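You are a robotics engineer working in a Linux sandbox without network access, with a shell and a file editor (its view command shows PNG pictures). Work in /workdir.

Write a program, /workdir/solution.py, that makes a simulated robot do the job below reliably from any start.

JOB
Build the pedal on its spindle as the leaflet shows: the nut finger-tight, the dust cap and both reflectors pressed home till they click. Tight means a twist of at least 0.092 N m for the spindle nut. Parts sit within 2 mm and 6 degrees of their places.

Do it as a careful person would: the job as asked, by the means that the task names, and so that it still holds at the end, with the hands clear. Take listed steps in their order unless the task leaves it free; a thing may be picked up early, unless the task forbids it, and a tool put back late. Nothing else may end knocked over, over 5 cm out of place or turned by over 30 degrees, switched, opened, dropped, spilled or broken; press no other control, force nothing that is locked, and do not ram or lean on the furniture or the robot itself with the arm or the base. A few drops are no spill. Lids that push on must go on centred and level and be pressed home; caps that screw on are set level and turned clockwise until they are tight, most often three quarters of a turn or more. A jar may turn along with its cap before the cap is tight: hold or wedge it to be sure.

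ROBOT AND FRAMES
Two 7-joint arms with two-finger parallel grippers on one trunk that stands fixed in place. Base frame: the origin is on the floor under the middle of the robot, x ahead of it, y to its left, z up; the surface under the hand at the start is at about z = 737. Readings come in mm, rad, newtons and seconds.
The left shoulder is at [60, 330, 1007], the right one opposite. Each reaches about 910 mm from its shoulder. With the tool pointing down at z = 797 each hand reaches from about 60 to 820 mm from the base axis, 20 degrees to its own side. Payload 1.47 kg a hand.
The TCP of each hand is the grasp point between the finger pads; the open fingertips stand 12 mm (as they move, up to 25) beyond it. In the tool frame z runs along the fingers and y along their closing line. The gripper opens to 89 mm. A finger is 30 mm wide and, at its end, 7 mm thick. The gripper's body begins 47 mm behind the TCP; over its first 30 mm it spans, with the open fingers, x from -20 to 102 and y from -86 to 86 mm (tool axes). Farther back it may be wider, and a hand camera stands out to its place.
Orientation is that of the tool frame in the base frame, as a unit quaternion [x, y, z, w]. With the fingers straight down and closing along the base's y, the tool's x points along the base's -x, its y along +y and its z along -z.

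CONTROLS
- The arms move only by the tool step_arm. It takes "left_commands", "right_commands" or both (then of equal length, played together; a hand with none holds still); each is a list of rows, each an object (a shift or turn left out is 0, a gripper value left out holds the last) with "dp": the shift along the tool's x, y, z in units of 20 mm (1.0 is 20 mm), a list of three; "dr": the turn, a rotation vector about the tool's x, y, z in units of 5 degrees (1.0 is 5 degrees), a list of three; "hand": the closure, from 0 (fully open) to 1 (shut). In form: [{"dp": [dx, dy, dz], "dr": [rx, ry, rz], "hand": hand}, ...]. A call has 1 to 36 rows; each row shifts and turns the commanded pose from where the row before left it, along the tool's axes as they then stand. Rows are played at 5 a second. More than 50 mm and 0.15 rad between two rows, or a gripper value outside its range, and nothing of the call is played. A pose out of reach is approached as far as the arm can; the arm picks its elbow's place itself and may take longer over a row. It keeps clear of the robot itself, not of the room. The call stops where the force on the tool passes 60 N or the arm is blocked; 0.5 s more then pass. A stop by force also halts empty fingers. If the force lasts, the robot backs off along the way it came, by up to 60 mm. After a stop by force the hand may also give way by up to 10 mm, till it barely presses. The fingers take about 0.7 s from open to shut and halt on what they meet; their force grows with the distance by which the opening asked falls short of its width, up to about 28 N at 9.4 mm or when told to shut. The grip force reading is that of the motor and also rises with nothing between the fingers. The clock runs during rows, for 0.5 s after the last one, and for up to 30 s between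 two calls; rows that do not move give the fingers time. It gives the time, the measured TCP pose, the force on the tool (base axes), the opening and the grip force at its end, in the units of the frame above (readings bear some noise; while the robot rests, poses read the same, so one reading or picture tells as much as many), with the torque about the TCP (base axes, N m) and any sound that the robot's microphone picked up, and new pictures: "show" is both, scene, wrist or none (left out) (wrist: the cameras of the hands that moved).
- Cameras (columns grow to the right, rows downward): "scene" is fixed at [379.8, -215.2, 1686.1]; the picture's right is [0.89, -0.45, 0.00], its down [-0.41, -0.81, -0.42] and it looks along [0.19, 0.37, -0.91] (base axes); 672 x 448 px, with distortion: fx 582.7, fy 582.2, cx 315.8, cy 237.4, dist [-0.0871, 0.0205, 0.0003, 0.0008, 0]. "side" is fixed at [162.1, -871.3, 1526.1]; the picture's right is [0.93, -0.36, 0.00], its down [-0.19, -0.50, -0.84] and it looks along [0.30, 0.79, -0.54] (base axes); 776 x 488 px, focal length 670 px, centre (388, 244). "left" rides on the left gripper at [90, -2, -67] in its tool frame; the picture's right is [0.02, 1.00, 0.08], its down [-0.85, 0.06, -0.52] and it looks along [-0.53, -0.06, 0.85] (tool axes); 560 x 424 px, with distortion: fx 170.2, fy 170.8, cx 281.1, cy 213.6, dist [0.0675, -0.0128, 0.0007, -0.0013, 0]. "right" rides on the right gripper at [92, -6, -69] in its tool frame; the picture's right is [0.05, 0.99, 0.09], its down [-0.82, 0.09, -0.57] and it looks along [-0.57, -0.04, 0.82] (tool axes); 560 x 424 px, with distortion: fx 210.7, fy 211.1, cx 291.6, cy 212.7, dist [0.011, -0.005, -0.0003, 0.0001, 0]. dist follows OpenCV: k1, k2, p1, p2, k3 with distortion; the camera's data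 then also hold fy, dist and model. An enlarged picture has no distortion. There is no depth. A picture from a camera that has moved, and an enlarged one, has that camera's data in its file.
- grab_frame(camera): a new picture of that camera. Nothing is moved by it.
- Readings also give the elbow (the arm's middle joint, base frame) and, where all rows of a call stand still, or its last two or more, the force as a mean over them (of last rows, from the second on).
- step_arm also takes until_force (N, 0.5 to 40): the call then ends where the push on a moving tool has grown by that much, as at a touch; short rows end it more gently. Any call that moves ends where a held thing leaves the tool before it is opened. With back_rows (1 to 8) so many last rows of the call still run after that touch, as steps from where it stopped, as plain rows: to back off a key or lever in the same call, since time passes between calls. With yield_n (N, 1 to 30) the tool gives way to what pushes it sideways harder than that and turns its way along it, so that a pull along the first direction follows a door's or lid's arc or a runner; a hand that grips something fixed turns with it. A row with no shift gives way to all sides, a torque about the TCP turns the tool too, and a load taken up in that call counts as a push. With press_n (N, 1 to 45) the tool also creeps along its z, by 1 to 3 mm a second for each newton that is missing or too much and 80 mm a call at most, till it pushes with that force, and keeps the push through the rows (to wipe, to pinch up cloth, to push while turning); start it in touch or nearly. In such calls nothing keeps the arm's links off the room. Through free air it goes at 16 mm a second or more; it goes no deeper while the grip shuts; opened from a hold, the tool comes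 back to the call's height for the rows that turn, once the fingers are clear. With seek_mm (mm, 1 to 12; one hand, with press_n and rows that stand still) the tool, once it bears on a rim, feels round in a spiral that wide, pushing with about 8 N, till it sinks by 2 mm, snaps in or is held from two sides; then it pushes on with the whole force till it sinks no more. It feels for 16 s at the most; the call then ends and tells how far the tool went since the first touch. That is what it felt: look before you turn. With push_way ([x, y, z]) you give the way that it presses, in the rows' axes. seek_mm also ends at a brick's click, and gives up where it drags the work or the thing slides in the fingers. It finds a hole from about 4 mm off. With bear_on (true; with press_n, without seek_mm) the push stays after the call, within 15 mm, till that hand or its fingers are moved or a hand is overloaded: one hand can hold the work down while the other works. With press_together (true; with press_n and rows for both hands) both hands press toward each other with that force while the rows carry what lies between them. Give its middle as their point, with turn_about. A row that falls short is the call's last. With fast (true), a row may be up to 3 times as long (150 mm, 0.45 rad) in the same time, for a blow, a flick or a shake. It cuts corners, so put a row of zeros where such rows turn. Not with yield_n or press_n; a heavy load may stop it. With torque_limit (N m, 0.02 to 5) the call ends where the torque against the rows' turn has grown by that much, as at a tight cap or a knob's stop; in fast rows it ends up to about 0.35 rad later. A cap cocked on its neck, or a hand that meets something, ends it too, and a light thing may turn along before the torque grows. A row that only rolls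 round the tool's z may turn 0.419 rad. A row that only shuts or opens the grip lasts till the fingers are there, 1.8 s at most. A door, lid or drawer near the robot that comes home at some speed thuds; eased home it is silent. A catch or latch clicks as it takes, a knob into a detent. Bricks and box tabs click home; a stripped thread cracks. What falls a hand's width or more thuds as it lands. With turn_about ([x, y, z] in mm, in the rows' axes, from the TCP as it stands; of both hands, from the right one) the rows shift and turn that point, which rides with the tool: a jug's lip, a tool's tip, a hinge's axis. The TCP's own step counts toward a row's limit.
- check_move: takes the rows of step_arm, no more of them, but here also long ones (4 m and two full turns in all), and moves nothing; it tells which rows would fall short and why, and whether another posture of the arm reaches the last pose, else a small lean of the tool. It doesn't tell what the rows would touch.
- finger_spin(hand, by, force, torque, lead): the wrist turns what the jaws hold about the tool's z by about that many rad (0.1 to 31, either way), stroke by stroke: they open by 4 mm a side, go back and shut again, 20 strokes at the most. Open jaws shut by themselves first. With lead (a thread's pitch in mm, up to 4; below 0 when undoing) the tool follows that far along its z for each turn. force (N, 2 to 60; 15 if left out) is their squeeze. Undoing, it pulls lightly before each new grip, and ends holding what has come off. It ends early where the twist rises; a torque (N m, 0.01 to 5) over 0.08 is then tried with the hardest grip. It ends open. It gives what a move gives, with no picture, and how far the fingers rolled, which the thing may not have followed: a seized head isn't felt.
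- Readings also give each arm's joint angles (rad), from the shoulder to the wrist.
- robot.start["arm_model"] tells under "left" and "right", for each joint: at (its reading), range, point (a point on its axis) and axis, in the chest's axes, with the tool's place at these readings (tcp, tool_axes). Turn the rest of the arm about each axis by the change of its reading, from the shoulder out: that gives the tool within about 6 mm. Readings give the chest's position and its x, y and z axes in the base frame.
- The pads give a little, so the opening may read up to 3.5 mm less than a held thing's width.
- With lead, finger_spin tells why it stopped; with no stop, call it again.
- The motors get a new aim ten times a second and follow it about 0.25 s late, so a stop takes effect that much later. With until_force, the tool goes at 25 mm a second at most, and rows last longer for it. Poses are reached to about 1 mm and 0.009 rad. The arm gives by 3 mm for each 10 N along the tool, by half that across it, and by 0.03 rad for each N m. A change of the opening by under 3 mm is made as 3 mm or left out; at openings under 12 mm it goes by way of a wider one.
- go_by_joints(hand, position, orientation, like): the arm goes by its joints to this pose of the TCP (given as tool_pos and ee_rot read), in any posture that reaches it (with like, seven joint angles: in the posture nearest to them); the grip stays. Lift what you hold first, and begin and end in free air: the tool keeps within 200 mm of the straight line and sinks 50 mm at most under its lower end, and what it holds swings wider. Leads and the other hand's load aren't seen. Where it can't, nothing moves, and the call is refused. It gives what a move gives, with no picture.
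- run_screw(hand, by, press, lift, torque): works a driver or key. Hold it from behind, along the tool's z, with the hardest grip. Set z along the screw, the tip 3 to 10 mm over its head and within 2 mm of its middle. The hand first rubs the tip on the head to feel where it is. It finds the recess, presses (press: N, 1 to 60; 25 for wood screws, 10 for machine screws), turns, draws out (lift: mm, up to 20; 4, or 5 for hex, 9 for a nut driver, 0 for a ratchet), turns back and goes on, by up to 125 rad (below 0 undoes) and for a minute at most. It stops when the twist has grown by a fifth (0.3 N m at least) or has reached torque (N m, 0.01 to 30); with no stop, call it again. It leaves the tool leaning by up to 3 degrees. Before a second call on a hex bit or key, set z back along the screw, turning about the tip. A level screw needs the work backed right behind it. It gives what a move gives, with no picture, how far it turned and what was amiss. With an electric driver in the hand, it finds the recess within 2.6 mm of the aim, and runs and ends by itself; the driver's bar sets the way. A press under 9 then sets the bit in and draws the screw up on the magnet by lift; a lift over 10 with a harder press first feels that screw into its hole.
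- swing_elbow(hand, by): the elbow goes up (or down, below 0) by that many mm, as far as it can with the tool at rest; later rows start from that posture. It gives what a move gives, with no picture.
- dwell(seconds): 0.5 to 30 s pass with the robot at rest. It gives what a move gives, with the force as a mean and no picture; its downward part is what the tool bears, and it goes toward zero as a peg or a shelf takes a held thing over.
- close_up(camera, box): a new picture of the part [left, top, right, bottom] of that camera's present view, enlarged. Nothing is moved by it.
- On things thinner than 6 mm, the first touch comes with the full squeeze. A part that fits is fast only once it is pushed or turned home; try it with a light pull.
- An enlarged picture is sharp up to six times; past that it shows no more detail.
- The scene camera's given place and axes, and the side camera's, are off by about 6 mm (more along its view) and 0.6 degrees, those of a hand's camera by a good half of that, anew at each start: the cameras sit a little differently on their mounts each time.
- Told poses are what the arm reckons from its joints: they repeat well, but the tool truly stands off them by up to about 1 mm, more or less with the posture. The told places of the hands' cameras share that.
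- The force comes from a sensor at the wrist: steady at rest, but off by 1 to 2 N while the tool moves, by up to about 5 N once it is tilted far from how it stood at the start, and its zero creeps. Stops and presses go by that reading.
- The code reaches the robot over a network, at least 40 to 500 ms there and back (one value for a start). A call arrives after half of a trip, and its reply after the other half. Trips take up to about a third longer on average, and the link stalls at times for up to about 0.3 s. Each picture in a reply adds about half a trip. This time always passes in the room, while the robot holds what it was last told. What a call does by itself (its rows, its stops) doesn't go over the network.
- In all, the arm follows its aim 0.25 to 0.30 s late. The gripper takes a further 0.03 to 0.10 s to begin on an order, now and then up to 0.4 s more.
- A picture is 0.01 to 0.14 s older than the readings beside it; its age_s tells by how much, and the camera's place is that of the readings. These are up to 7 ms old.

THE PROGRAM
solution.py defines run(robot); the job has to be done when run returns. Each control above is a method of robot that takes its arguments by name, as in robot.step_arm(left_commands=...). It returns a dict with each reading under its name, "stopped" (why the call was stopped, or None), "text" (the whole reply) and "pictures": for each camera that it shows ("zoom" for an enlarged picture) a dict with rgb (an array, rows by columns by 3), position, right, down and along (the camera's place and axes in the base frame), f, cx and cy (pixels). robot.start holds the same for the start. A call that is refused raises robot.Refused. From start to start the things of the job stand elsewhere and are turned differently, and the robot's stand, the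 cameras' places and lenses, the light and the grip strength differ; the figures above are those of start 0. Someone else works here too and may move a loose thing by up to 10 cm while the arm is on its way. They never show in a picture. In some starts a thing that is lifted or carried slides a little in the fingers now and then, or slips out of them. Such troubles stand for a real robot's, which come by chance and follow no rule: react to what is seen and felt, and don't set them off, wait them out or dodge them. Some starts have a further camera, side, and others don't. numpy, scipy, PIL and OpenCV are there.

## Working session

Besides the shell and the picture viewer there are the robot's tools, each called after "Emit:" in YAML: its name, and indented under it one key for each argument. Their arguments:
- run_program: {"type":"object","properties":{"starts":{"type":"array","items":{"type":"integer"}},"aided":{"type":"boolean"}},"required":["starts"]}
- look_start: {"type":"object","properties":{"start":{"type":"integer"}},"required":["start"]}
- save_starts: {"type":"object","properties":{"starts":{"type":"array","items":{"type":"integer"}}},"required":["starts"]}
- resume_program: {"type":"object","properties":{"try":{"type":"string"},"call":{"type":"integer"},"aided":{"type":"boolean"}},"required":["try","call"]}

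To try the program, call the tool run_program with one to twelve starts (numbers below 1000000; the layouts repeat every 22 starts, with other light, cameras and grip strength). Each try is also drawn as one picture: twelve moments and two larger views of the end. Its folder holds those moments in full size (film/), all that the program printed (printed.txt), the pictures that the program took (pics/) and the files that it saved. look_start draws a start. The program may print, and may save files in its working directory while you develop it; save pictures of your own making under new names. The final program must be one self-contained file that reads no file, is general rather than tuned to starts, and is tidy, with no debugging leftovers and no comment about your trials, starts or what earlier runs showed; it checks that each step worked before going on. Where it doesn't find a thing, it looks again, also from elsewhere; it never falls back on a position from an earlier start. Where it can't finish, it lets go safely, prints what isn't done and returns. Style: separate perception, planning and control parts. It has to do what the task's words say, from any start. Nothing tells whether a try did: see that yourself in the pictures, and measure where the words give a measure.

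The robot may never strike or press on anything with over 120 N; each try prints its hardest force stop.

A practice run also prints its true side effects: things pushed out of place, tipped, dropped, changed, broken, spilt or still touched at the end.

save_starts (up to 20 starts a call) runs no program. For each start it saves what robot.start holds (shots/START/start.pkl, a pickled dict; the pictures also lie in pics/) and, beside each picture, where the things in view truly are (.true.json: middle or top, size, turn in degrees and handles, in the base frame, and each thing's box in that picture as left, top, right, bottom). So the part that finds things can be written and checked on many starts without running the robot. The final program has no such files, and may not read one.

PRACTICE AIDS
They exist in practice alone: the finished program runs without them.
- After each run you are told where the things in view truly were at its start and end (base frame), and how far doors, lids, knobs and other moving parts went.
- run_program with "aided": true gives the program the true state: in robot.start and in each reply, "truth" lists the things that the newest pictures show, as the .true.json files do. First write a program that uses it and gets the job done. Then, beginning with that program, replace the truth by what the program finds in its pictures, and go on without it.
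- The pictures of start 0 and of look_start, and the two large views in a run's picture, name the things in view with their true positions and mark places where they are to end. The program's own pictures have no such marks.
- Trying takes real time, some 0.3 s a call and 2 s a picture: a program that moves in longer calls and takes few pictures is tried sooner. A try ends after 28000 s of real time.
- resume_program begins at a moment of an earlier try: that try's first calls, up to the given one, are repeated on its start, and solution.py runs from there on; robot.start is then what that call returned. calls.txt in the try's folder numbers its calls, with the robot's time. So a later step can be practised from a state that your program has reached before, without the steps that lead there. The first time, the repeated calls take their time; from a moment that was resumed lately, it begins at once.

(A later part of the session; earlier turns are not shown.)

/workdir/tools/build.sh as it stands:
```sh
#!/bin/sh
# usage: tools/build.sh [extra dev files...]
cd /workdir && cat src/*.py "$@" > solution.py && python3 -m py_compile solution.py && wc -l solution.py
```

```bash
cd /workdir && cat src/00_head.py src/25_kit.py src/60_job.py
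```

```text
"""Builds a bicycle pedal on its spindle with a two-armed robot.

Parts of this file, each using only those before it:
  geometry    poses and small helpers
  shapes      measured models of the kit and of the gripper
  perception  finds and measures things in the pictures of the hand cameras
  planning    chooses hands, grips and free spots, within reach and clear of other things
  control     moves one arm: free motion, gripping, pushing by feel
  job         the leaflet's steps, each checked and repeated where needed

Units are mm, degrees and newtons. A pose is a 4 x 4 matrix in the base frame.
"""
import functools
import itertools
import re
from dataclasses import dataclass, replace

import cv2
import numpy as np
from scipy import ndimage
from scipy.spatial.transform import Rotation



# ---------------------------------------------------------------------------------------------
# The kit and the scene
# ---------------------------------------------------------------------------------------------

def spins(step, span=360):
    return [turn(z=angle) for angle in np.arange(0, span, step)]


@dataclass(eq=False)
class Hold:
    """Where the pads may touch a part: on a line between two heights, closing across it at these headings."""
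    heights: tuple
    width: float
    headings: tuple = (0,)
    gap: float = 4.0  # between each open finger and the part
    cost: float = 0.0
    flat: float = 0.0  # how far the part is flat to each side of the line
    frame: np.ndarray = None  # whose z axis is the line, if not the part's own


@dataclass(eq=False)
class Seat:
    """Where a part belongs. Heights are those of the part's foot above its home."""
    home: np.ndarray  # its pose in the frame of the block, or of the body
    mouth: float  # where it meets the spindle, the neck or the slot
    caught: float  # below this it stays on when let go
    release: tuple  # where the fingers are to let go, the better first
    force: float  # the hardest push that it gets
    opening: float  # of the fingers that push it
    on_body: bool = False
    shallow: bool = False  # it catches by less than the cameras can tell
    threaded: bool = False
    clicks: bool = False


@dataclass(eq=False)
class Part:
    name: str
    paint: str
    shape: Shape
    symmetries: list  # the turns that leave it the same
    rests: list  # the ways in which it can lie, as turns
    holds: list
    seat: Seat
    sided: bool = False  # its top differs from its bottom
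    pose: np.ndarray = None  # None while it is lost
    mounted: bool = False  # on its seat, though perhaps not home
    locked: bool = False  # has clicked, or is tight
    seated: bool = False  # has been seen at home
    resistance: float = np.inf  # the least push that has moved it on its seat

    @property
    def round(self):
        return len(self.symmetries) > 6

    @property
    def tall(self):
        return self.shape.high[2] > 15

    @property
    def keyed(self):
        """Whether it goes onto its seat only at one heading."""
        return self.seat.on_body and not self.round

    @property
    def flips(self):
        """The turns, end for end, that could be mistaken for each other."""
        return [np.eye(4), about(self.shape.middle, turn(x=180))][:1 + self.sided]

    @property
    def middle(self):
        return apply(self.pose, self.shape.middle)

    def resting(self, rotation, point):
        """Its pose when it lies this way round, with its middle over this point of the ground."""
        x, y, _ = apply(rotation, self.shape.middle)
        return shift(*point - np.array([x, y, apply(rotation, self.shape.points)[:, 2].min()])) @ rotation

    def squared(self, pose, tolerance):
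        """The pose, with a lean within the tolerance put down to the error of measuring."""
        lean, level = wrapped(tilt(pose), 90), unit(np.cross(UP, pose[:3, 2]))
        if abs(lean) < tolerance:
            pose = about(apply(pose, self.shape.middle), turn(*-lean * level)) @ pose
        if self.round and 15 < tilt(pose) < 165:
            pose = pose @ turn(z=wrapped(heading(level @ pose[:3, :3]) - 90, 15))
        return pose


def kit(s):
    """The parts at scale s, in the leaflet's order."""
    def hold(low, high, width, *more, **options):
        return Hold((low * s, high * s), width * s, *more, **options)

    def seat(home, mouth, caught, release, force, opening, across=0.0, **options):
        return Seat(shift(across * s, 0, home * s), (mouth - home) * s, (caught - home) * s,
                    tuple((height - home) * s for height in release), force, opening * s, **options)

    def lying(step, span=360, roll=0):
        return [spin @ turn(x=90) @ turn(z=roll) for spin in spins(step, span)]

    def ring(name, paint, outer, inner, height, bands, home):
        return Part(name, paint, ring_shape(outer, inner, height, bands).scaled(s), spins(15), [np.eye(4)],
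                    [hold(0.4, height - 0.4, 2 * outer)], home)

    def reflector(name, across):
        ends = [np.eye(4), about((0, 0, 26.15 * s), turn(x=180))]
        return Part(name, "orange", Shape([box(2.3, 6.45, (0, 52.3), rounding=0.4)], 1.0).scaled(s),
                    [end @ spin for end in ends for spin in spins(180)],
                    spins(15, 180) + lying(10, 180, 90) + lying(10, 180),
                    [hold(42, 52, 4.6, (90,), flat=3), hold(42, 50, 12.9, cost=3, flat=1.8),
                     hold(-1.8, 1.8, 52.3, cost=5, flat=5, frame=shift(z=26.15 * s) @ turn(y=90) @ turn(z=90))],
                    seat(17.9, 70.07, 58, (32,), 40, 0, across, on_body=True, clicks=True))

    return [ring("seal", "black", 12.05, 6.15, 4.1, (), seat(39.5, SPINDLE_TIP, 120, (39.5, 100), 38, 13.8)),
            ring("red bearing", "red", 12.04, 6.2, 6, (8.12, 10.58),
                 seat(43.6, SPINDLE_TIP, 120, (43.6, 100), 38, 13.8)),
            Part("body", "blue", body_shape().scaled(s), spins(180), spins(10, 180) + lying(10, 180),
                 [hold(70.5, 77, 31.9, (0, 30, 60, 90, 120, 150)), hold(33, 49, 27.2, (83.5, 90, 96.5), 2.4, 1)],
                 seat(40.5, SPINDLE_TIP, 70, (40.5,), 30, 13.8), sided=True),
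            ring("green bearing", "green", 11.05, 4.18, 7, (6.47, 9.36),
                 seat(115.6, SPINDLE_TIP, 132.2, (129,), 38, 11, shallow=True)),
            Part("nut", "steel", nut_shape().scaled(s), spins(60), spins(15, 60) + lying(15, 180),
                 [hold(1, 8.5, 13.06, flat=2.5), hold(1, 8.5, 14.6, (90,), cost=9)],
                 seat(122.9, SPINDLE_TIP, 134.5, (130.5,), 8, 0, threaded=True)),
            Part("dust cap", "black", cap_shape().scaled(s), spins(15), [np.eye(4)] + lying(15, 180),
                 [hold(3, 15.5, 32.5)], seat(77, 82.3, 80.5, (78,), 44, 0, on_body=True, clicks=True), sided=True),
            reflector("first reflector", 42), reflector("second reflector", -42)]


class Scene:
    """Where the things on the table are, as far as known. The block stands loose on a loose board."""

    def __init__(self, block, scale):
        self.board = self.block = block
        self.leaflet, self.leaflet_shape = None, leaflet_shape()
        self.parts, self.gauged = kit(scale), []
        self.body, self.top_bearing = self.parts[2:4]
        self.resize(scale)

    def resize(self, scale):
        self.scale = scale
        self.block_shape, self.board_shape = block_shape().scaled(scale), board_shape().scaled(scale)
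        self.fittings = [shape.scaled(scale) for shape in fitting_shapes()]
        for part, sized in zip(self.parts, kit(scale)):
            part.shape, part.symmetries, part.holds, part.seat = sized.shape, sized.symmetries, sized.holds, sized.seat

    @property
    def table(self):
        return self.board[2, 3] + self.board_shape.low[2]

    def home(self, part):
        return (self.body.pose if part.seat.on_body else self.block) @ part.seat.home

    def over_board(self, point):
        return self.board_shape.contains(apply(inverse(self.board), point) * [1, 1, 0] - UP)

    def ground(self, point):
        """The point of the table, the board, the block or a peg that lies under this one."""
        on_board, on_block = [apply(inverse(pose), point)[:2] / self.scale for pose in (self.board, self.block)]
        height = 27 if abs(on_block).max() < 50 else 8 if length(PEGS - on_board).min() < 8 else 0
        return np.array([*point[:2], self.board[2, 3] + height * self.scale if self.over_board(point) else self.table])

    def standing(self, *without):
        """The (shape, pose) of all that stands on the board or beside it, without these shapes."""
        things = [(self.block_shape, self.block), *[(shape, self.board) for shape in self.fittings],
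                  *[(part.shape, part.pose) for part in self.parts if part.pose is not None]]
        return [(shape, pose) for shape, pose in things if shape not in without]

    def things(self, *without):
        leaflet = [] if self.leaflet is None else [(self.leaflet_shape, self.leaflet)]
        return [(self.board_shape, self.board)] + leaflet + self.standing(*without)

    def may_prop(self, part, middle):
        """Whether the edge of anything is near enough to prop up the part, if that lies at this point."""
        return any(length(apply(pose, shape.points)[:, :2] - middle[:2]).min() < part.shape.radius + 4
                   for shape, pose in self.things(part.shape))

    def carry(self, motion, chosen):
        for part in self.parts:
            if part.pose is not None and chosen(part):
                part.pose = motion @ part.pose

    def reframe(self, motion):
        """Moves everything, for each hand and posture measures in a slightly different frame."""
        self.carry(motion, lambda part: True)
        self.board, self.block = motion @ self.board, motion @ self.block
        self.leaflet = None if self.leaflet is None else motion @ self.leaflet

    def move_board(self, pose):
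        motion = pose @ inverse(self.board)
        self.carry(motion, lambda part: self.over_board(part.middle))
        self.board, self.block = pose, motion @ self.block

    def move_block(self, pose):
        self.reframe(shift(z=pose[2, 3] - self.block[2, 3]))
        self.carry(pose @ inverse(self.block), lambda part: part.mounted)
        self.block = pose

    def move_body(self, pose):
        self.carry(pose @ inverse(self.body.pose), lambda part: part.mounted and part.seat.on_body)
        self.body.pose = pose


# ---------------------------------------------------------------------------------------------
# The job: moving about and looking
# ---------------------------------------------------------------------------------------------

TABLE = 737.0  # its rough height, till the cameras have measured it
OVERVIEWS = [(600, 60), (600, -120), (560, 260), (560, -260), (480, 0), (690, 150), (690, -150)]
NUT_TORQUE, NUT_LEAD = 0.13, 1.25  # N m, well over the 0.092 asked for; mm a turn


class Worker:
    """The two arms with their cameras. One works at a time while the other is parked."""

    def __init__(self, robot):
        self.arms = {side: Arm(robot, side) for side in ("left", "right")}
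        self.cameras = {side: Camera(robot, side, arm.pose) for side, arm in self.arms.items()}
        self.arm = self.arms["right"]
        self.scene = self.planner = None
        self.lookouts = itertools.cycle(OVERVIEWS)
        self.part = self.grip = self.source = None  # what the working hand holds, how, and where it took it

    @property
    def load(self):
        return [apply(inverse(self.grip.frame), self.part.shape.points)] if self.part else []

    def check_hold(self):
        if self.part and self.arm.width < self.grip.width - min(3.5, self.grip.width / 2):
            part, self.part = self.part, None
            part.pose = None
            raise Setback(f"the {part.name} is not in the fingers")

    def travel(self, pose):
        """Takes the working hand to a pose, over whatever is in the way."""
        arm = self.arm
        for tolerance in (1.2, 1.5, 2.5):
            corners = [pose] if self.scene is None else route(
                Room(self.scene, self.part), arm.shoulder, arm.pose, pose, arm.width, self.load, arm.twist)
            poses = self.way_through(corners) + [pose] * 3
            for leg in np.array_split(poses, len(poses) // 9 + 1):
                if len(poses) > 7:
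                    arm.raise_elbow()
                start = arm.pose
                going = arm.play(leg)
                self.check_hold()
                if not going:
                    arm.move(start, 25)
                    self.ease()
                    break
            if arm.reached(pose, tolerance):
                return
        raise Setback(f"the {arm.side} hand did not get where it was sent")

    def ease(self):
        """Brings the working arm back into an easy posture if it has left it."""
        arm = self.arm
        if arm.wound:
            arm.move(shift(z=max(TABLE + 300 - arm.pose[2, 3], 0)) @ arm.pose, 25)
            arm.unwind(placed(parking(arm.shoulder), arm.shoulder * [1, 0.4, 1] + [440, 0, 75]))
        arm.raise_elbow()

    def park(self):
        self.ease()
        self.travel(parking(self.arm.shoulder))
        self.arm.grip(13)

    def way_through(self, corners):
        arm, poses = self.arm, []
        for start, end in zip([arm.pose, *corners], corners):
            poses += sweep(arm.shoulder, start, end, 0.0 if poses else arm.twist)
        return poses[1:]

    def use(self, side):
        """Makes this the working hand."""
        if side != self.arm.side:
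            self.park()
            self.arm = self.arms[side]
        self.ease()
        camera = self.cameras[side]
        for x, y in ((560, 280), (600, 120), (660, 300)):
            if camera.calibrated:
                break
            self.travel(overview(x, np.copysign(y, self.arm.shoulder[1]), TABLE))
            self.arm.grip(24)
            sightings = camera.sight_fingers(self.arm.width, (0, 1))
            self.arm.grip(89)
            camera.calibrate(sightings + [s for k in (0, 1) for s in camera.sight_fingers(self.arm.width, (k,))])

    def look(self, points):
        arm, camera = self.arm, self.cameras[self.arm.side]
        picture, arm.pose = camera.shoot(apply(inverse(arm.pose), points))
        blockers = fingers(arm.pose, arm.width) + [(shape, arm.pose) for shape in hand_shapes(round(arm.width))[:5]]
        return View(picture, arm.pose @ camera.mount, blockers)

    def look_twice(self, tool, points):
        """Two views of the points from above this pose of the tool."""
        arm, views = self.arm, []
        pair = viewpoints(Room(self.scene, self.part), arm.shoulder, tool, arm.width, self.load)
        for pose in sorted(pair, key=lambda pose: length(place(pose) - place(arm.pose))):
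            self.travel(pose)
            views.append(self.look(points))
            if self.part:
                views[-1].blockers.append((self.part.shape, arm.pose @ inverse(self.grip.frame)))
< truncated lines 329-365 >
...k(self.look(around([point, point + 50 * UP], 95)), place(first[1]))
                if second is not None:
                    block, scale = size_block([first, second])
                    self.scene = Scene(board_side(overhead.view, block, scale), scale)
                    self.planner = Planner(self.scene, {side: arm.shoulder for side, arm in self.arms.items()})
                    return
        raise Setback("the spindle was not found")

    def find_board(self, x, y):
        """Looks from above this place whether the board has moved."""
        self.hover(x, y)
        track_board(self.look(around(apply(self.scene.board, self.scene.board_shape.points), 50)), self.scene)

    def search(self, wanted):
        """Looks for all parts whose places are not known, from one place after another till the wanted one is found."""
        scene, middle = self.scene, self.scene.board[1, 3]
        lost = {part: (FOUND, None) for part in scene.parts if part.pose is None}
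        for x, y in itertools.islice(self.lookouts, len(OVERVIEWS)):
            self.find_board(x, middle + y)
            if scene.leaflet is None:
                behind = apply(scene.board, [(230, -220, 0), (230, 220, 0)])
                scene.leaflet = find_leaflet(self.look(around(behind, 90)), scene)
            overheads = [self.map_table((near, right), (near + 320, right + 430), scene.table + 15, 0.8)
                         for near in (320, 610) for right in (middle - 410, middle - 20)]
            for part in sorted(lost, key=lambda part: -part.shape.radius):
                lost[part] = best_of([lost[part], *self.follow_up(part, leads(overheads, scene, part))])
                if lost[part][0] > SURE:
                    _, part.pose = lost.pop(part)
            if not any(part is wanted or part.tall for part in lost):
                return
        for part, (_, pose) in lost.items():
            part.pose = pose
        if wanted.pose is None:
            raise Setback(f"the {wanted.name} was not found")

    def follow_up(self, part, points):
        """Yields how well, and in what pose, the part shows at each of these points, till that is plain."""
        for point in points:
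            score, pose = recognise(self.look(around(point, 1.3 * part.shape.radius + 10)), self.scene, part, point)
            yield score, pose
            if score > PLAIN:
                return


# ---------------------------------------------------------------------------------------------
# The job: building the pedal
# ---------------------------------------------------------------------------------------------

class Builder(Worker):
    def adopt(self, plan):
        if plan is None:
            raise Setback("no hand can get at it")
        self.use(plan.side)
        return plan

    def settle_on_grip(self, part):
        """The grip by which to take a loose part, after measuring the part from where the hand will come."""
        sighted, change = None, 0.5
        for _ in range(8):
            plan = self.planner.transfer(part, self.arm.side, change=change)
            if plan is None:
                break
            self.use(plan.side)
            arm, tool = self.arm, part.pose @ plan.grip.frame
            if sighted and sighted[0] is arm and length(rotation_vector(inverse(sighted[1]) @ tool)) < 35:
                return plan.grip
            corners = [shift(z=110) @ tool, tool, shift(z=110) @ tool, shift(z=20) @ plan.end, plan.end]
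            if not arm.can_play(self.way_through(corners)):
                self.planner.avoid(arm.side, plan.end if arm.can_play(self.way_through(corners[:3])) else tool)
                continue
            arm.grip(plan.grip.opening)
            if not measure_loose(self.look_twice(tool, around(part.middle, part.shape.radius + 16)), self.scene, part):
                self.planner.avoid(arm.side, tool)
                break
            sighted, change = (arm, tool), 5 * change
        part.pose = None
        raise Setback("it could not be taken from where it was last seen")

    def pick(self, part):
        """Grips a loose part and lifts it off its place."""
        grip = self.settle_on_grip(part)
        arm, tool = self.arm, part.pose @ grip.frame
        arm.grip(grip.opening)
        self.travel(tool @ shift(z=-STANDOFF))
        self.planner.avoid(arm.side, tool)
        zero = arm.force
        arm.approach(tool)
        arm.grip(0)
        if abs(arm.width - grip.width + 0.5) > 2.5 or not arm.work_free(place(part.pose), zero):
            arm.move(tool)
            self.let_go(grip)
            raise Setback("it did not come away in the fingers")
        self.part, self.grip, self.source = part, grip, tool
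        self.check_hold()

    def let_go(self, grip):
        self.arm.grip(grip.opening)
        if self.part:
            self.part.pose, self.part = self.arm.pose @ inverse(grip.frame), None
        self.arm.retreat(self.arm.pose @ shift(z=-STANDOFF))

    def look_at_held(self):
        """Measures how the part sits in the fingers."""
        part, expected = self.part, inverse(self.grip.frame)
        view = self.look(around(apply(self.arm.pose @ expected, part.shape.points), 14))
        held = measure_held(view, self.arm.pose, part, expected)
        if held is not None:
            self.grip = replace(self.grip, frame=inverse(held))
            if tilt(self.grip.frame @ expected) > 7:
                raise Setback("it has turned in the fingers")

    def put_down(self, tool):
        """Lowers the held part till it touches, at about this pose of the tool, and lets go."""
        part = self.part
        self.travel(shift(z=20) @ tool)
        self.arm.press(30, 2, 1.8)
        self.check_hold()
        self.let_go(self.grip)
        part.pose = part.squared(part.pose, 12)

    def set_aside(self, plan):
        """Puts the held part down where it can be gripped anew."""
        rest = plan.end @ inverse(self.grip.frame)
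        self.travel(shift(z=30) @ plan.end)
        self.look_at_held()
        self.put_down(rest @ self.grip.frame)

    def above_seat(self, plan, height):
        """The tool's pose that holds the part this high above where it meets its seat."""
        return aim(self.scene, self.part, inverse(self.grip.frame), plan.end, self.part.seat.mouth + height)

    def touch_down(self, plan, offset, force):
        """Lowers the held part a little way onto its seat. Returns how high above its home it then is."""
        top = self.part.seat.mouth + 2.5
        self.arm.move(shift(*offset) @ self.above_seat(plan, 2.5))
        return top - self.arm.press(min(9, top + 1 - plan.height), force, 1.8)

    def slide_on(self, plan, offset, inward):
        """Feels the held part onto its seat, from this far off the middle. Returns whether it has caught."""
        arm, seat = self.arm, self.part.seat
        rim = seat.mouth
        if seat.shallow:  # a touch off centre tells just how high the rim is
            rim = self.touch_down(plan, 3 * arm.pose[:3, 1], 2)
            arm.move(shift(z=4) @ arm.pose)
        height = self.touch_down(plan, offset, 5) + seat.mouth - rim
        if seat.threaded:
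            return height < seat.caught and self.start_thread()
        for _ in range(3):
            if self.part.keyed and height > seat.mouth - 5:  # the slot's lips are lower than its back
                arm.move(shift(*1.1 * inward) @ arm.pose)
                height -= arm.press(6, 4, 1.8)
        if plan.height < height < max(seat.mouth - 1.5, seat.caught):
            height -= arm.press(height - plan.height + 1, 8, 4)
        return height < seat.caught

    def insert(self, part, plan):
        """Sets the held part onto its seat, by sight and then by feel, and lets go."""
        scene, arm = self.scene, self.arm
        self.look_at_fixture(self.above_seat(plan, 0))
        self.look_at_held()
        inward = -np.sign(part.seat.home[0, 3]) * scene.home(part)[:3, 0]
        unsure = np.cross(UP, inward if part.keyed else arm.pose[:3, 1])
        for aside, outward in ((0, 0), (0, 1.4), (0.8, 1.4), (-0.8, 1.4), (0, 3)):
            self.travel(self.above_seat(plan, 7))
            self.look_at_held()
            caught = self.slide_on(plan, aside * unsure - outward * inward, inward)
            self.check_hold()
            if caught:
                self.let_go(self.grip)
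                part.mounted, part.locked = True, part.seat.clicks and arm.clicked
                return
            arm.move(self.above_seat(plan, 7))
        self.planner.avoid(arm.side, plan.end)
        self.grip = replace(self.grip, misses=self.grip.misses + 1)
        raise Setback("it did not go on")

    def start_thread(self):
        """Turns the held nut on the spindle's tip till a light pull no longer lifts it. Returns whether it holds."""
        arm, axis = self.arm, place(self.scene.block)
        for _ in range(3):
            arm.play([shift(z=-2.5) @ about(axis, turn(z=-angle)) @ arm.pose for angle in range(0, 31, 5)])
            arm.move(arm.measured)
            if arm.is_held_down():
                return True
        return False

    def push(self, part, plan):
        """Presses a mounted part down with the ends of the fingers."""
        arm, seat = self.arm, part.seat
        proud = apply(part.pose, part.shape.points)[:, 2].max() - apply(self.scene.home(part), part.shape.high)[2]
        tool = shift(z=proud) @ plan.end
        clear = shift(z=max(seat.mouth - proud, 10)) @ tool
        arm.grip(seat.opening)
        self.travel(clear)
        self.planner.avoid(arm.side, plan.end)
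        arm.approach(tool)
        if seat.clicks:
            arm.press(PUSH_GAP + proud + 6, seat.force, 3.5, to_click=True)
            stuck = not arm.clicked
        else:
            part.resistance = min(part.resistance, arm.work_down(proud, seat.force, place(self.scene.block)))
            stuck = part.resistance == seat.force and arm.pose[2, 3] > plan.end[2, 3] + 2
        if stuck:
            arm.press_hardest()
        arm.grip(arm.width + 8)
        part.locked |= arm.clicked
        arm.retreat(shift(z=clear[2, 3] - arm.pose[2, 3]) @ arm.pose)

    def tighten(self, nut, plan):
        """Runs the nut down its thread till the twist is reached."""
        arm = self.arm
        tool = shift(z=max(height_above_home(self.scene, nut), 0)) @ plan.end
        arm.grip(plan.grip.opening)
        self.travel(shift(z=15) @ tool)
        arm.approach(tool)
        for _ in range(5):
            nut.locked = arm.spin(31, NUT_TORQUE, NUT_LEAD)
            if nut.locked or arm.width < plan.grip.width or arm.pose[2, 3] < plan.end[2, 3] - 1:
                break
        arm.grip(plan.grip.opening)
        arm.retreat(shift(z=20) @ arm.pose)

    def drive_home(self, part):
        """Pushes or screws a mounted part down till it is seen at home, and has clicked or is tight."""
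        scene, threaded = self.scene, part.seat.threaded
        choose, act = (self.planner.tighten, self.tighten) if threaded else (self.planner.push, self.push)
        self.planner.failures.clear()
        seen_by, unseen = None, 0
        for _ in range(7):
            plan = self.adopt(choose(part, self.arm.side))
            if seen_by is self.arm:  # the two arms' frames differ, so each goes by its own camera
                act(part, plan)
            self.arm.grip(70)
            views = self.look_at_fixture(plan.end)
            if part is scene.body or measure_mounted(views, scene, part):
                seen_by, unseen = self.arm, 0
                if abs(height_above_home(scene, part)) < 1.3 and (part.locked or not (threaded or part.seat.clicks)):
                    part.seated = True
                    return
                continue
            seen_by, unseen = None, unseen + 1
            self.planner.avoid(self.arm.side, plan.end)
            if unseen == 3:
                part.pose, part.mounted = None, False
                raise Setback("it did not stay on")
        raise Setback("it did not go home")

    def square_body(self):
        """Turns the body on the spindle till its wings lie along the board, as in the leaflet."""
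        scene, body = self.scene, self.scene.body
        for _ in range(4):
            if abs(body_skew(scene)) < 2.5:
                return
            plan = self.adopt(self.planner.swivel(body, self.arm.side, -body_skew(scene)))
            frame = inverse(body.pose) @ plan.end
            self.arm.grip(plan.grip.opening)
            self.look_at_fixture(plan.end)
            self.travel(body.pose @ frame @ shift(z=-40))
            self.arm.approach(body.pose @ frame)
            self.arm.grip(plan.grip.width - 4)
            self.arm.move(about(place(body.pose), turn(z=-body_skew(scene))) @ self.arm.pose, 5)
            self.let_go(plan.grip)
            self.look_at_fixture(plan.end)
        raise Setback("the body did not stay square to the board")

    def fit(self, part):
        """One step of the leaflet, taken up again wherever it went wrong."""
        self.planner.failures.clear()
        setbacks = []
        for _ in range(14):
            try:
                if part.pose is None:
                    self.search(part)
                if not part.mounted:
                    if not self.part:
                        self.pick(part)
                    plan = self.planner.transfer(part, self.arm.side, replace(self.grip, cost=0))
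                    if plan is None:
                        self.put_down(self.source)
                        continue
                    if plan.height is None:
                        self.set_aside(plan)
                        continue
                    self.insert(part, plan)
                if not part.seated:
                    self.drive_home(part)
                if self.scene.body.mounted:
                    self.square_body()
                return
            except Setback as setback:
                print(f"{part.name}: {setback}")
                setbacks.append(str(setback))
                if setbacks[-5:] == setbacks[-1:] * 5:
                    break
        raise Setback(f"the {part.name} could not be fitted")

    def withdraw(self):
        """Puts back what is still held, and takes the hand clear."""
        for _ in range(3):
            try:
                if self.part:
                    self.put_down(self.source)
                return self.park()
            except Setback as setback:
                print(f"withdrawing: {setback}")

    def build(self):
        undone = [part.name for part in kit(1.0)]
        try:
            self.survey()
            for part in self.scene.parts:
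                self.fit(part)
                print(f"{undone.pop(0)}: fitted")
        except Setback as setback:
            print(f"Stopped, as {setback}. Not done: {', '.join(undone)}.")
        self.withdraw()


def run(robot):
    Builder(robot).build()
```

```bash
cd /workdir && cp -r src /tmp/src_039 && tools/build.sh dev/log.py && for s in 97 119 141 112 113 114 115 116 117 118 121 123; do echo $s $((s%22)); done
```

```text
2242 solution.py
97 9
119 9
141 9
112 2
113 3
114 4
115 5
116 6
117 7
118 8
121 11
123 13
```

```bash
cd /workdir && cat src/40_planning.py
```

```text
# ---------------------------------------------------------------------------------------------
# Planning: reach, clearance and routes
# ---------------------------------------------------------------------------------------------

DOWN = turn(y=180)
EYE = np.array([90.0, 0.0, -67.0])  # about where a hand's camera sits in the tool frame
STANDOFF = 30.0  # how far the open hand backs off along its fingers
PUSH_GAP = 4.0  # how far above a part a push begins
LANE = -170, 390  # how far to its own side a wrist may be, between the parked arm and a wall
# Room kept (sideways, underneath) round the fingers, the hand, and the middle line of the arm.
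TIGHT = (1.4, 0.6), (8, 5), (62, 58)
ROOMY = (6, 0.6), (20, 18), (85, 80)
TRAVEL = (14, 14), (20, 18), (85, 80)


def carried(tools, points):
    """These points of the tool frame for each of many tool poses."""
    tools = np.float32(tools)
    return np.float32(points) @ tools[:, :3, :3].transpose(0, 2, 1) + tools[:, None, :3, 3]


def posture(shoulder, tools):
    """Where the forearm ends for these tool poses, and how far the last joint is off its middle."""
    x, y, z, tcp = np.moveaxis(tools[..., :3, :], -1, 0)
    behind = tcp - 247 * z
    inward = unit((shoulder - behind) * [1, 1, 0])
    inward = inward - (z - UP) * (dot(z, inward) / np.maximum(1 - z[..., 2], 1e-6))[..., None]
    return behind + 76 * inward, np.degrees(np.arctan2(-dot(inward, y), -dot(inward, x)))


def effort(shoulder, tools, rise):
    """How awkward these tool poses are, if the hand is also to rise from them; infinite where out of reach."""
    wrist, twist = posture(shoulder, tools)
    stretch = np.maximum(length(wrist - shoulder), length(wrist + rise * UP - shoulder))
    under, roll, drop = np.degrees(np.arcsin(np.clip(-np.moveaxis(tools[..., 2, :3], -1, 0), -1, 1)))
    cost = (((90 - drop) / 35) ** 2 + (np.maximum(under, 0) / 25) ** 2 + (roll / 6) ** 2 + (twist / 100) ** 2
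            + (np.maximum(stretch - 610, 0) / 25) ** 2 + (np.maximum(400 - stretch, 0) / 60) ** 2)
    if shoulder[1] > 0:  # a hand that leans while it reaches across swings its elbow toward the wall
        cost += ((90 - drop) / 30) ** 2 * np.clip((130 - tools[..., 1, 3]) / 80, 0, 3)
    possible = (stretch < 644) & (drop > 24) & (abs(twist) < 150) & (abs(roll) < 14)
    outward = np.sign(shoulder[1]) * np.array([wrist[..., 1], (tools @ [0, 0, -160, 1])[..., 1]])
    return np.where(possible & (outward.min(0) > LANE[0]) & (outward.max(0) < LANE[1]), cost, np.inf)


class Room:
    """The scene as maps of heights. A hand that is above them all can also rise straight up."""

    def __init__(self, scene, without=None):
        self.table = scene.table
        self.points = np.vstack([apply(pose, shape.cloud) for shape, pose in scene.things(without and without.shape)])
        self.corner, self.reliefs = self.points[:, :2].min(0) - 120, {}

    def heights(self, points, margin):
        """The height of the tallest thing within the margin of each point."""
        cell = max(1.0, margin / 6)
        if margin not in self.reliefs:
            cells = ((self.points[:, :2] - self.corner) / cell).astype(int)
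            relief = np.full(cells.max(0) + int(120 / cell), self.table, np.float32)
            np.maximum.at(relief, tuple(cells.T), np.float32(self.points[:, 2]))
            ticks = np.arange(-6, 7) * cell
            self.reliefs[margin] = cv2.dilate(relief, np.uint8(np.hypot(ticks, ticks[:, None]) < margin + 0.1))
        relief = self.reliefs[margin]
        cells = ((points[..., :2] - np.float32(self.corner)) / np.float32(cell)).astype(np.int32)
        return relief[cells[..., 0].clip(0, len(relief) - 1), cells[..., 1].clip(0, relief.shape[1] - 1)]

    def lift(self, shoulder, tools, opening, margins, load=()):
        """How far each tool pose must rise for the arm, the hand and the points of its load to be clear."""
        jaws, hand = hand_points(round(opening))
        wrist = posture(shoulder, tools)[0]
        forearm = wrist[:, None] + unit(shoulder - wrist)[:, None] * np.arange(0, 201, 40)[:, None]
        arm = np.hstack([carried(tools, np.outer([-150, -180, -215, -247], UP)), forearm])
        groups = carried(tools, np.vstack([jaws, *load])), carried(tools, hand), arm
        return np.max([(self.heights(points, side) - points[..., 2]).max(1) + under
                       for points, (side, under) in zip(groups, margins)], axis=0)

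    def crowding(self, shoulder, tools, opening):
        """The cost of working this close to other things; infinite where the hand would touch them."""
        costs, free = np.full(len(tools), np.inf), np.arange(len(tools))
        for back in (0, STANDOFF):
            free = free[self.lift(shoulder, tools[free] @ shift(z=-back), opening, TIGHT) <= 0]
        sight = carried(tools[free], np.linspace(UP * 20, EYE, 20)[4:])
        costs[free] = (0.12 * self.lift(shoulder, tools[free], opening, ROOMY).clip(0, 20)
                       + (self.heights(sight, 6) > sight[..., 2] + 15).mean(1))
        return costs


def sweep(shoulder, start, end, twist=0.0, step=30.0):
    """Poses on the straight line from start to end, turning the way round that the last joint allows.

    Twist is about how far that joint is off its middle at the start.
    """
    ends = []
    for pose, hint in ((start, twist), (end, 0.0)):
        lean = turn_onto(-UP, pose[:3, 2])
        natural = heading(apply(pose, -247 * UP) - shoulder) + hint
        facing = natural + wrapped(heading(pose[:3, 0] @ lean[:3, :3]) - natural)
        ends.append(np.array([*place(pose), *rotation_vector(lean), facing]))
    change = ends[1] - ends[0]
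    count = int(max(length(change[:3]), 3.8 * (length(change[3:6]) + abs(change[6]))) / step) + 1
    return [nudge(values) @ turn(z=values[6] + 180) @ DOWN for values in np.linspace(*ends, count + 1)]


def route(room, shoulder, start, end, opening, load, twist):
    """The corners of a way to the end: straight if that is clear, else up, across and down."""
    tools = np.array(sweep(shoulder, start, end, twist, 8))
    lift = room.lift(shoulder, tools, opening, TRAVEL, load)
    if length((place(end) - place(start))[:2]) > 110:  # far enough to meet something that has been moved
        lowest = carried(tools, np.vstack([*hand_points(round(opening)), *load]))[..., 2].min(1)
        lift = np.maximum(lift, room.table + 110 - lowest)
    if lift.max() <= 0:
        return [end]
    height = (tools[:, 2, 3] + lift).max() + 2
    return [shift(z=max(height - pose[2, 3], 3)) @ pose for pose in (start, end) if pose[2, 3] < height] + [end]


def viewpoints(room, shoulder, tool, opening, load):
    """Two poses above this one and side by side, from which its camera sees what the fingers are to meet."""
    sideways = unit(tool[:3, 1] * [1, 1, 0])
    options = []
    for back, middle, half in itertools.product((30, 0, 60), (0, -30, 30, -60, 60), (40, 28)):
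        offsets = back * np.cross(sideways, UP) + np.outer(middle + np.linspace(-half, half, 9), sideways)
        tools = np.array([shift(*offset) @ tool for offset in offsets])
        rise = max(30, room.lift(shoulder, tools, opening, TRAVEL, load).max() + 1)
        pair = shift(z=rise) @ tools[[0, -1]]
        stretch = length(posture(shoulder, pair)[0] - shoulder).max()
        options.append((half - rise - abs(back - 30) - 1.5 * abs(middle) - 20 * max(stretch - 640, 0), pair))
    return best_of(options)[1]


def overview(x, y, table):
    """The pose from which a hand's camera looks down on the table round this place."""
    return shift(x, y, table + 420) @ turn(z=180) @ DOWN @ turn(y=25) @ shift(*-EYE)


def parking(shoulder):
    side = np.sign(shoulder[1])
    return shift(*shoulder + [430, 35 * side, 110]) @ turn(z=180) @ DOWN @ turn(y=10)


# ---------------------------------------------------------------------------------------------
# Planning: grips, pushes and detours
# ---------------------------------------------------------------------------------------------

LEANS = sorted({sign * lean for sign in (-1, 1) for lean in (0, 5, 10, *np.arange(15, 60, 7.5), *range(60, 181, 15))})


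@dataclass(eq=False)
class Grip:
    frame: np.ndarray  # the tool's pose in the part's frame
    width: float
    opening: float
    cost: float
    misses: int = 0  # how often the part, so held, has failed to go onto its seat


@dataclass(eq=False)
class Plan:
    cost: float
    side: str
    grip: Grip
    end: np.ndarray  # the tool's pose where it lets go, or where it touches
    height: float = None  # of the part above its home there; None if it is only put down for a new grip


def finger_frame(height, spin, lean, across, back, width):
    """The tool's pose that puts the point at this height on a part's axis so far across and back on the fingers."""
    return shift(z=height) @ turn(z=spin) @ DOWN @ turn(y=lean) @ shift(-across, 0, back - fingertip(width))


@functools.cache
def grips_round(shape, *holds):
    """All the ways in which the open hand fits round the shape, each with a cost for a poor hold."""
    grips = []
    for hold in holds:
        opening, middle = max(hold.width + 2 * hold.gap, 13), np.mean(hold.heights)
        along, aside = np.meshgrid(np.linspace(*hold.heights, 15) - middle, np.linspace(-1, 1, 5) * hold.flat)
        for spin, lean, across, back in itertools.product(hold.headings, LEANS, (0, -7, 7, -13, 13),
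                                                          (1.2, 2.7, 4.5, 7.5, 12)):
            on_pad = complex(back, across) + (along + 1j * aside).ravel() * np.exp(1j * np.radians(lean))
            beyond = np.column_stack([abs(on_pad.imag) - 12.06, 3.84 - on_pad.real])
            inset = 2.5 - length(np.maximum(beyond, 0)) - np.minimum(beyond.max(1), 0)  # from the pad's rim
            if (inset > 0).mean() < (0.2 if hold.flat else 0.35):
                continue
            frame = finger_frame(middle, spin, lean, across, back, hold.width)
            frame = frame if hold.frame is None else hold.frame @ frame
            local = apply(inverse(frame), shape.points[::5])
            if not (shape.contains(apply(frame, hand_points(round(opening + 1))[0])).any()
                    or any(((local > b.low - 4) & (local < b.high + 4)).all(1).any() for b in hand_shapes(round(opening)))):
                grips.append(Grip(frame, hold.width, opening, hold.cost + 3 * np.exp(-inset.clip(0) / 4).mean()))
    return grips


def grips_on(part):
    return grips_round(part.shape, *part.holds)


def pushes_on(part):
    """The ways of setting the fingers' ends or corners just above the part's top."""
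    grips = []
    for lean in np.radians([lean for lean in LEANS if abs(lean) < 55]):
        frame = finger_frame(part.shape.high[2] + PUSH_GAP, 0, np.degrees(lean),
                             -12 * np.sign(lean) - 4 * np.sin(lean), 4 - 4 * np.cos(lean), part.seat.opening)
        skid = 1.3 * frame[0, 2]  # leaning fingers slide forward under load
        grips.append(Grip(shift(x=-skid) @ frame, 0, part.seat.opening + 5, 0.5 * bool(lean)))
    return grips


def aim(scene, part, held, tool, height):
    """The tool's pose, close to this one, that holds the part upright at this height above its home."""
    home = scene.home(part) @ shift(z=height)
    held = max((held @ s for s in part.symmetries), key=lambda h: np.trace((inverse(home) @ tool @ h)[:3, :3]))
    if not part.keyed:
        home = placed(turn_onto((tool @ held)[:3, 2], UP) @ tool @ held, place(home))
    return home @ inverse(held)


class Planner:
    def __init__(self, scene, shoulders):
        self.scene, self.shoulders, self.failures = scene, shoulders, []

    def avoid(self, side, tool):
        """Makes later plans prefer other poses to this one."""
        self.failures.append((side, tool))

    def rate(self, room, side, grips, poses, rise):
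        """For each grip: its lowest cost on a part in any of these poses, and which pose that is."""
        if not grips:
            return np.zeros(0), np.zeros(0, int)
        shoulder, openings = self.shoulders[side], np.array([grip.opening for grip in grips])
        tools = np.array(poses) @ np.array([grip.frame for grip in grips])[:, None]
        costs = effort(shoulder, tools, rise)
        for failed in (tool for hand, tool in self.failures if hand == side):
            alike = dot(tools[..., :3, :3], failed[:3, :3]).sum(-1) > 2.8
            costs += 2.0 * (alike & (length(tools[..., :3, 3] - place(failed)) < 40))
        for opening in set(openings):
            chosen = np.isfinite(costs) & (openings == opening)[:, None]
            costs[chosen] += np.concatenate([room.crowding(shoulder, batch, opening)
                                             for batch in np.array_split(tools[chosen], chosen.sum() // 500 + 1)])
        return costs.min(1), costs.argmin(1)

    def pickings(self, room, side, part, grips, pose):
        """The grips by which this hand can take the part from a pose, with the cost of that added."""
        costs, which = self.rate(room, side, grips, [pose @ s for s in part.symmetries], 110)
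        return [replace(grip, frame=part.symmetries[k] @ grip.frame, cost=grip.cost + cost)
                for grip, cost, k in zip(grips, costs, which) if np.isfinite(cost)]

    def mountings(self, room, side, part, grips):
        """The plans that take the part, held by one of these grips, onto its seat."""
        plans = []
        for rank, height in enumerate(part.seat.release):
            poses = [self.scene.home(part) @ shift(z=height) @ s for s in (part.symmetries if part.keyed else spins(15))]
            costs, which = self.rate(room, side, grips, poses, part.seat.mouth - height + 20)
            plans += [Plan(grip.cost + cost + 5 * rank, side, grip, poses[k] @ grip.frame, height)
                      for grip, cost, k in zip(grips, costs, which) if np.isfinite(cost)]
        return plans

    def free_spots(self, room, part):
        """A few places on the bare table, well apart from everything and from each other."""
        spots = np.array([(x, y, room.table) for x in range(420, 701, 20) for y in range(-340, 341, 20)])
        spots = spots[room.heights(spots, min(part.shape.radius + 45, 100)) < room.table + 1]
        chosen = []
        for spot in sorted(spots, key=lambda spot: length(spot[:2] - [500, 0])):
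            if all(length(spot - other) > 150 for other in chosen):
                chosen.append(spot)
        return chosen[:4]

    def detours(self, room, part, starts):
        """The plans that put the part down where a new grip gets further with it."""
        endings = {side: [replace(plan.grip, cost=plan.cost) for plan in self.mountings(room, side, part, grips_on(part))]
                   for side in self.shoulders}
        rests = [rest @ flip for rest in part.rests[::3] for flip in part.flips]
        plans = []
        for spot, rest in itertools.product(self.free_spots(room, part), rests):
            pose = part.resting(rest, spot)
            onward = min([grip.cost for side in endings
                          for grip in self.pickings(room, side, part, endings[side], pose)] + [25 + tilt(rest) / 12])
            for side, grips in starts.items():
                poses = [pose @ s for s in part.symmetries]
                costs, which = self.rate(room, side, grips, poses, 110)
                plans += [Plan(grip.cost + cost + onward + 4, side, grip, poses[k] @ grip.frame)
                          for grip, cost, k in zip(grips, costs, which) if np.isfinite(cost)]
        return plans

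    def transfer(self, part, side, held=None, change=0.0):
        """The best way to get the part to its seat or nearer to it, or None.

        Side is the hand now in use, held its grip on the part, and change the cost of using the other.
        """
        room = Room(self.scene, part)
        starts = {side: [held]} if held else {
            hand: self.pickings(room, hand, part, grips_on(part), part.pose) for hand in self.shoulders}
        plans = [plan for hand, grips in starts.items() for plan in self.mountings(room, hand, part, grips)]
        if held and held.misses > 1:
            plans = self.detours(room, part, starts) or plans
        elif all(plan.cost > 14 for plan in plans):
            plans += self.detours(room, part, starts)
        return cheapest(plans, side, change)

    def touch(self, part, side, grips, poses):
        """The best way to bring a hand to a mounted part by one of these grips, or None."""
        room, plans = Room(self.scene, part), []
        for hand in self.shoulders:
            costs, which = self.rate(room, hand, grips, poses, part.seat.mouth + 10)
            plans += [Plan(grip.cost + cost, hand, grip, poses[k] @ grip.frame)
                      for grip, cost, k in zip(grips, costs, which) if np.isfinite(cost)]
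        return cheapest(plans, side, 2.5)

    def push(self, part, side):
        turns = [turn(z=a + b) for a in (0, 180) for b in (0, -20, 20, -40, 40)] if part.keyed else spins(15)
        return self.touch(part, side, pushes_on(part), [self.scene.home(part) @ spin for spin in turns])

    def tighten(self, nut, side):
        width = nut.holds[0].width
        grip = Grip(finger_frame(2.0, 0, 0, 0, 0, width), width, width + 9, 0)
        pose = placed(upright(nut.pose, np.zeros(3)), place(self.scene.home(nut)))
        return self.touch(nut, side, [grip], [pose @ s for s in nut.symmetries])

    def swivel(self, body, side, angle):
        """How to take the mounted body by its collar, so as to turn it by this angle."""
        poses = [body.pose @ turn(z=angle / 2) @ s for s in body.symmetries]
        plan = self.touch(body, side, grips_round(body.shape, body.holds[0]), poses)
        return plan and replace(plan, end=about(place(body.pose), turn(z=-angle / 2)) @ plan.end)


def cheapest(plans, side, change):
    """The best plan, or None. Change is the cost of using the other hand."""
    return min(plans, key=lambda plan: plan.cost + change * (plan.side != side), default=None)
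```

```bash
cd /workdir && cat src/50_control.py; sed -n 95,140p src/60_job.py
```

```text
# ---------------------------------------------------------------------------------------------
# Control
# ---------------------------------------------------------------------------------------------

EASY_JOINTS = [0, -0.3, 0, 1.5, 0, 1.5, 0]  # rad: elbow up, wrist bent down


class Setback(Exception):
    """A step went wrong in a way that another attempt may mend."""


def rows_through(start, poses):
    """The rows of step_arm that lead through these poses."""
    steps = [inverse(a) @ b for a, b in zip([start, *poses], poses)]
    return [{"dp": (place(step) / 20).tolist(), "dr": (rotation_vector(step) / 5).tolist()} for step in steps]


def straight(start, end, step):
    """Poses that lead straight to the end, at most step mm and a few degrees apart."""
    offset, rotation = place(end) - place(start), rotation_vector(inverse(start) @ end)
    count = int(max(length(offset) / step, length(rotation) / min(step, 8))) + 1
    return [shift(*offset * t) @ start @ turn(*rotation * t) for t in np.arange(1, count + 1) / count]


class Arm:
    """One arm with its gripper. Its pose is the one that the tool was last told to take."""

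    def __init__(self, robot, side):
        self.robot, self.side, self.reply = robot, side, robot.start
        model = robot.start["arm_model"][side]
        self.shoulder = np.add(robot.start["chest position"], model["point"][0])
        self.sense = -np.sign(np.dot(model["axis"][6], model["tool_axes"][2]))
        self.pose, self.clicked = self.measured, False

    def read(self, name):
        return np.array(self.reply[f"{self.side}_{name}"], float)

    @property
    def measured(self):
        return shift(*self.read("tool_pos")) @ turn(*Rotation.from_quat(self.read("ee_rot")).as_rotvec(degrees=True))

    @property
    def force(self):
        return self.read("wrist_force")

    @property
    def width(self):
        return float(self.read("gripper_width"))

    @property
    def joints(self):
        return np.degrees(self.read("joint angles"))

    @property
    def twist(self):
        return self.sense * self.joints[6]

    @property
    def wound(self):
        """Whether the shoulder, the upper arm or the forearm has rolled so far that it hampers the hand."""
        return (abs(self.joints[[0, 2, 4]]) > [135, 135, 115]).any()

    def call(self, control, **arguments):
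        try:
            self.reply = control(**arguments)
        except self.robot.Refused as refusal:
            raise Setback(f"a move was refused ({refusal})") from refusal
        self.clicked |= bool(re.search(r"heard:.*(click|snap)", self.reply["text"]))

    def play(self, poses, **options):
        """Goes through the poses, one in each row. Returns whether nothing stopped it."""
        for first in range(0, len(poses), 36):
            batch = poses[first:first + 36]
            self.call(self.robot.step_arm, **{f"{self.side}_commands": rows_through(self.pose, batch)}, **options)
            if self.reply["stopped"] or re.search("out of reach|leant on", self.reply["text"]):
                self.pose = self.measured
                return False
            self.pose = batch[-1]
        return True

    def can_play(self, poses):
        poses = poses[::-(len(poses) // 36 + 1)][::-1]
        return "fall short" not in self.robot.check_move(**{f"{self.side}_commands": rows_through(self.pose, poses)})["text"]

    def move(self, pose, step=8.0, **options):
        return self.play(straight(self.pose, pose, step), **options)

    def retreat(self, pose):
        """Moves the empty hand away, even if the robot takes that for losing its hold and stops."""
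        any(self.move(pose) for _ in range(3))

    def raise_elbow(self):
        """Swings the elbow back over the line from shoulder to wrist.

        With a straight wrist that may wind the arm, so then it is done only to keep off the wall.
        """
        wrist = posture(self.shoulder, self.pose)[0]
        stray = dot(self.read("elbow") - self.shoulder, unit(np.cross(UP, wrist - self.shoulder)))
        if abs(stray) > 55 and (self.joints[5] > 35 or self.read("elbow")[1] > LANE[1] + 15):
            self.call(self.robot.swing_elbow, hand=self.side, by=150)
            self.pose = self.measured

    def unwind(self, pose):
        """Goes to this pose by the joints, into an easy posture."""
        self.call(self.robot.go_by_joints, hand=self.side, position=place(pose).tolist(),
                  orientation=Rotation.from_matrix(pose[:3, :3]).as_quat().tolist(), like=EASY_JOINTS)
        self.pose = self.measured

    def reached(self, pose, tolerance):
        """Whether the freely moving tool is at this pose. If not, later moves start from where it is."""
        error = inverse(pose) @ self.measured
        if length(place(error)) < tolerance and length(rotation_vector(error)) < tolerance / 1.5:
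            return True
        self.pose = self.measured
        return False

    def approach(self, pose):
        """Moves slowly to the pose, or to a touch just short of it. From an earlier touch it backs off."""
        start = self.pose
        if not self.move(pose, 4, until_force=5) and length(place(pose) - place(self.pose)) > 3.5:
            self.move(start)
            raise Setback("the hand met something on its way in")

    def grip(self, width):
        closure = float(np.clip(1 - width / 89, 0, 1))
        self.call(self.robot.step_arm, **{f"{self.side}_commands": [{"hand": closure}, {}, {}]})

    def press(self, depth, force, step, to_click=False, sway=np.eye(4)):
        """Goes down in steps, by this depth or till it pushes this hard, and eases off. Returns how far it sank.

        The arm is springy and pushes sideways too, so each step gives way to the sideways load.
        Sway is a motion made to and fro with the steps, which frees a part that sticks.
        """
        start, zero, load, sunk = self.pose, self.force, np.zeros(3), 0.0
        self.clicked = False
        while load[2] < force and sunk < depth - 0.5 and not (to_click and self.clicked):
            down = min(step, max(depth - sunk + load[2], 1.8), max(force - load[2], 1.8))
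            going = self.move(shift(*np.clip(0.25 * load[:2], -2, 2), -down) @ sway @ self.pose)
            load, sunk, sway = self.force - zero, start[2, 3] - self.measured[2, 3], inverse(sway)
            skid = length(self.measured[:2, 3] - start[:2, 3])
            if not going or skid > 4 or self.measured[2, 3] - self.pose[2, 3] > 60:
                break
        self.move(placed(start, place(self.measured)))
        return sunk

    def work_down(self, depth, limit, axis):
        """Presses a tight ring this far down its shaft. Returns the least force that moved it.

        A ring leaps when it gives, so the force is raised only while it sticks. Upright fingers
        twist it to and fro about the axis; leaning ones press on its near and its far side in turn.
        """
        start, opening, leaning = self.pose, self.width, tilt(self.pose) < 160
        way = leaning * unit(start[:3, 2] * [1, 1, 0])
        force, least, sunk, stalls = 14, limit, 0.0, 0
        for offset in [0] + [-3.5, 2] * 9:
            twist = 12 if offset and not leaning and sunk < depth - 2.5 else 0
            self.retreat(shift(*offset * way - sunk * UP) @ start)
            gain = self.press(PUSH_GAP + depth - sunk + 6, force, 3.5, sway=about(axis, turn(z=twist))) - PUSH_GAP
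            if not -1 < self.width - opening < 4:  # the load has forced the fingers onto the shaft or round the ring
                break
            self.retreat(shift(z=PUSH_GAP) @ self.pose)
            sunk, stalls = sunk + gain, stalls + 1 if gain < 0.6 and force == limit else 0
            least = min(least, force) if gain > 2.5 else least
            if stalls == 2 or force == limit and sunk > depth - 2:
                break
            force = limit if sunk > depth - 2.5 else min(force + 8 * (gain < 2.5), limit)
        return least

    def press_hardest(self):
        """Pushes down with all the force that the arm allows, and eases off."""
        start = self.pose
        self.play([start] * 20, press_n=45, yield_n=2, push_way=(-UP @ start[:3, :3]).tolist())
        self.pose = placed(start, place(self.measured))

    def work_free(self, pivot, zero):
        """Lifts what is held off its place, rocking it about the pivot under a light pull if it sticks."""
        start, rise, angle = self.pose, 4.5, 0.0
        for _ in range(30):
            if not self.move(shift(z=rise) @ about(pivot, turn(*start[:3, 0] * angle)) @ start):
                return False
            pull, risen = zero[2] - self.force[2], apply(self.measured @ inverse(start), pivot)[2] - pivot[2]
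            if risen > 8:
                return True
            rise += np.clip((4.3 - pull) / 1.2, -2, 4)
            angle = np.copysign(min(abs(angle) + 2.5, 11), -angle) if pull > 2.2 else 0.0
        return False

    def is_held_down(self):
        """Whether what the fingers hold resists a light pull."""
        start, zero = self.pose, self.force
        self.move(shift(z=3) @ start)
        held = zero[2] - self.force[2] > 1.8 and self.measured[2, 3] < start[2, 3] + 1
        self.move(start)
        return held

    def spin(self, angle, torque, lead):
        """Screws on what is between the fingers. Returns whether the twist rose to this torque."""
        self.call(self.robot.finger_spin, hand=self.side, by=angle, force=15, torque=torque, lead=lead)
        self.pose = self.measured
        return "rose to the torque" in self.reply["text"]
    def look_twice(self, tool, points):
        """Two views of the points from above this pose of the tool."""
        arm, views = self.arm, []
        pair = viewpoints(Room(self.scene, self.part), arm.shoulder, tool, arm.width, self.load)
        for pose in sorted(pair, key=lambda pose: length(place(pose) - place(arm.pose))):
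            self.travel(pose)
            views.append(self.look(points))
            if self.part:
                views[-1].blockers.append((self.part.shape, arm.pose @ inverse(self.grip.frame)))
        return views

    def look_at_fixture(self, tool):
        scene = self.scene
        shown = [(scene.block_shape, scene.block)] + [(part.shape, part.pose) for part in scene.parts if part.mounted]
        views = self.look_twice(tool, around(np.vstack([apply(pose, shape.points) for shape, pose in shown]), 7))
        if not measure_fixture(views, scene):
            self.planner.avoid(self.arm.side, tool)
            self.find_board(600, scene.block[1, 3])
            raise Setback("the spindle did not show where it was")
        return views

    def hover(self, x, y):
        """Takes a camera high above this place."""
        y = np.clip(y, -300, 300)
        beyond = y * np.sign(self.arm.shoulder[1]) < -130
        self.use(("left" if y > 0 else "right") if beyond and not self.part else self.arm.side)
        self.travel(overview(x, y, TABLE))
        if not self.part and self.arm.width < 85:
            self.arm.grip(89)

    def map_table(self, low, high, height, cell):
        corners = [(x, y, height) for x in (low[0], high[0]) for y in (low[1], high[1])]
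        return Overhead(self.look(corners), low, high, height, cell)

    def survey(self):
        """Finds the spindle's block, and from two views of it the height of the table and the kit's size."""
        self.use("left")
        for x, y in OVERVIEWS:
            self.hover(x, y)
            overhead = self.map_table((x - 220, y - 400), (x + 300, y + 300), TABLE + 38, 3)
            for point in block_spots(overhead):
                first = sight_block(self.look(around([point, point + 50 * UP], 95)), point - 26 * UP)
                if first is None:
                    continue
                self.travel(overview(x, y - np.copysign(220, y or -self.arm.shoulder[1]), TABLE))
                second = sight_block(self.look(around([point, point + 50 * UP], 95)), place(first[1]))
```

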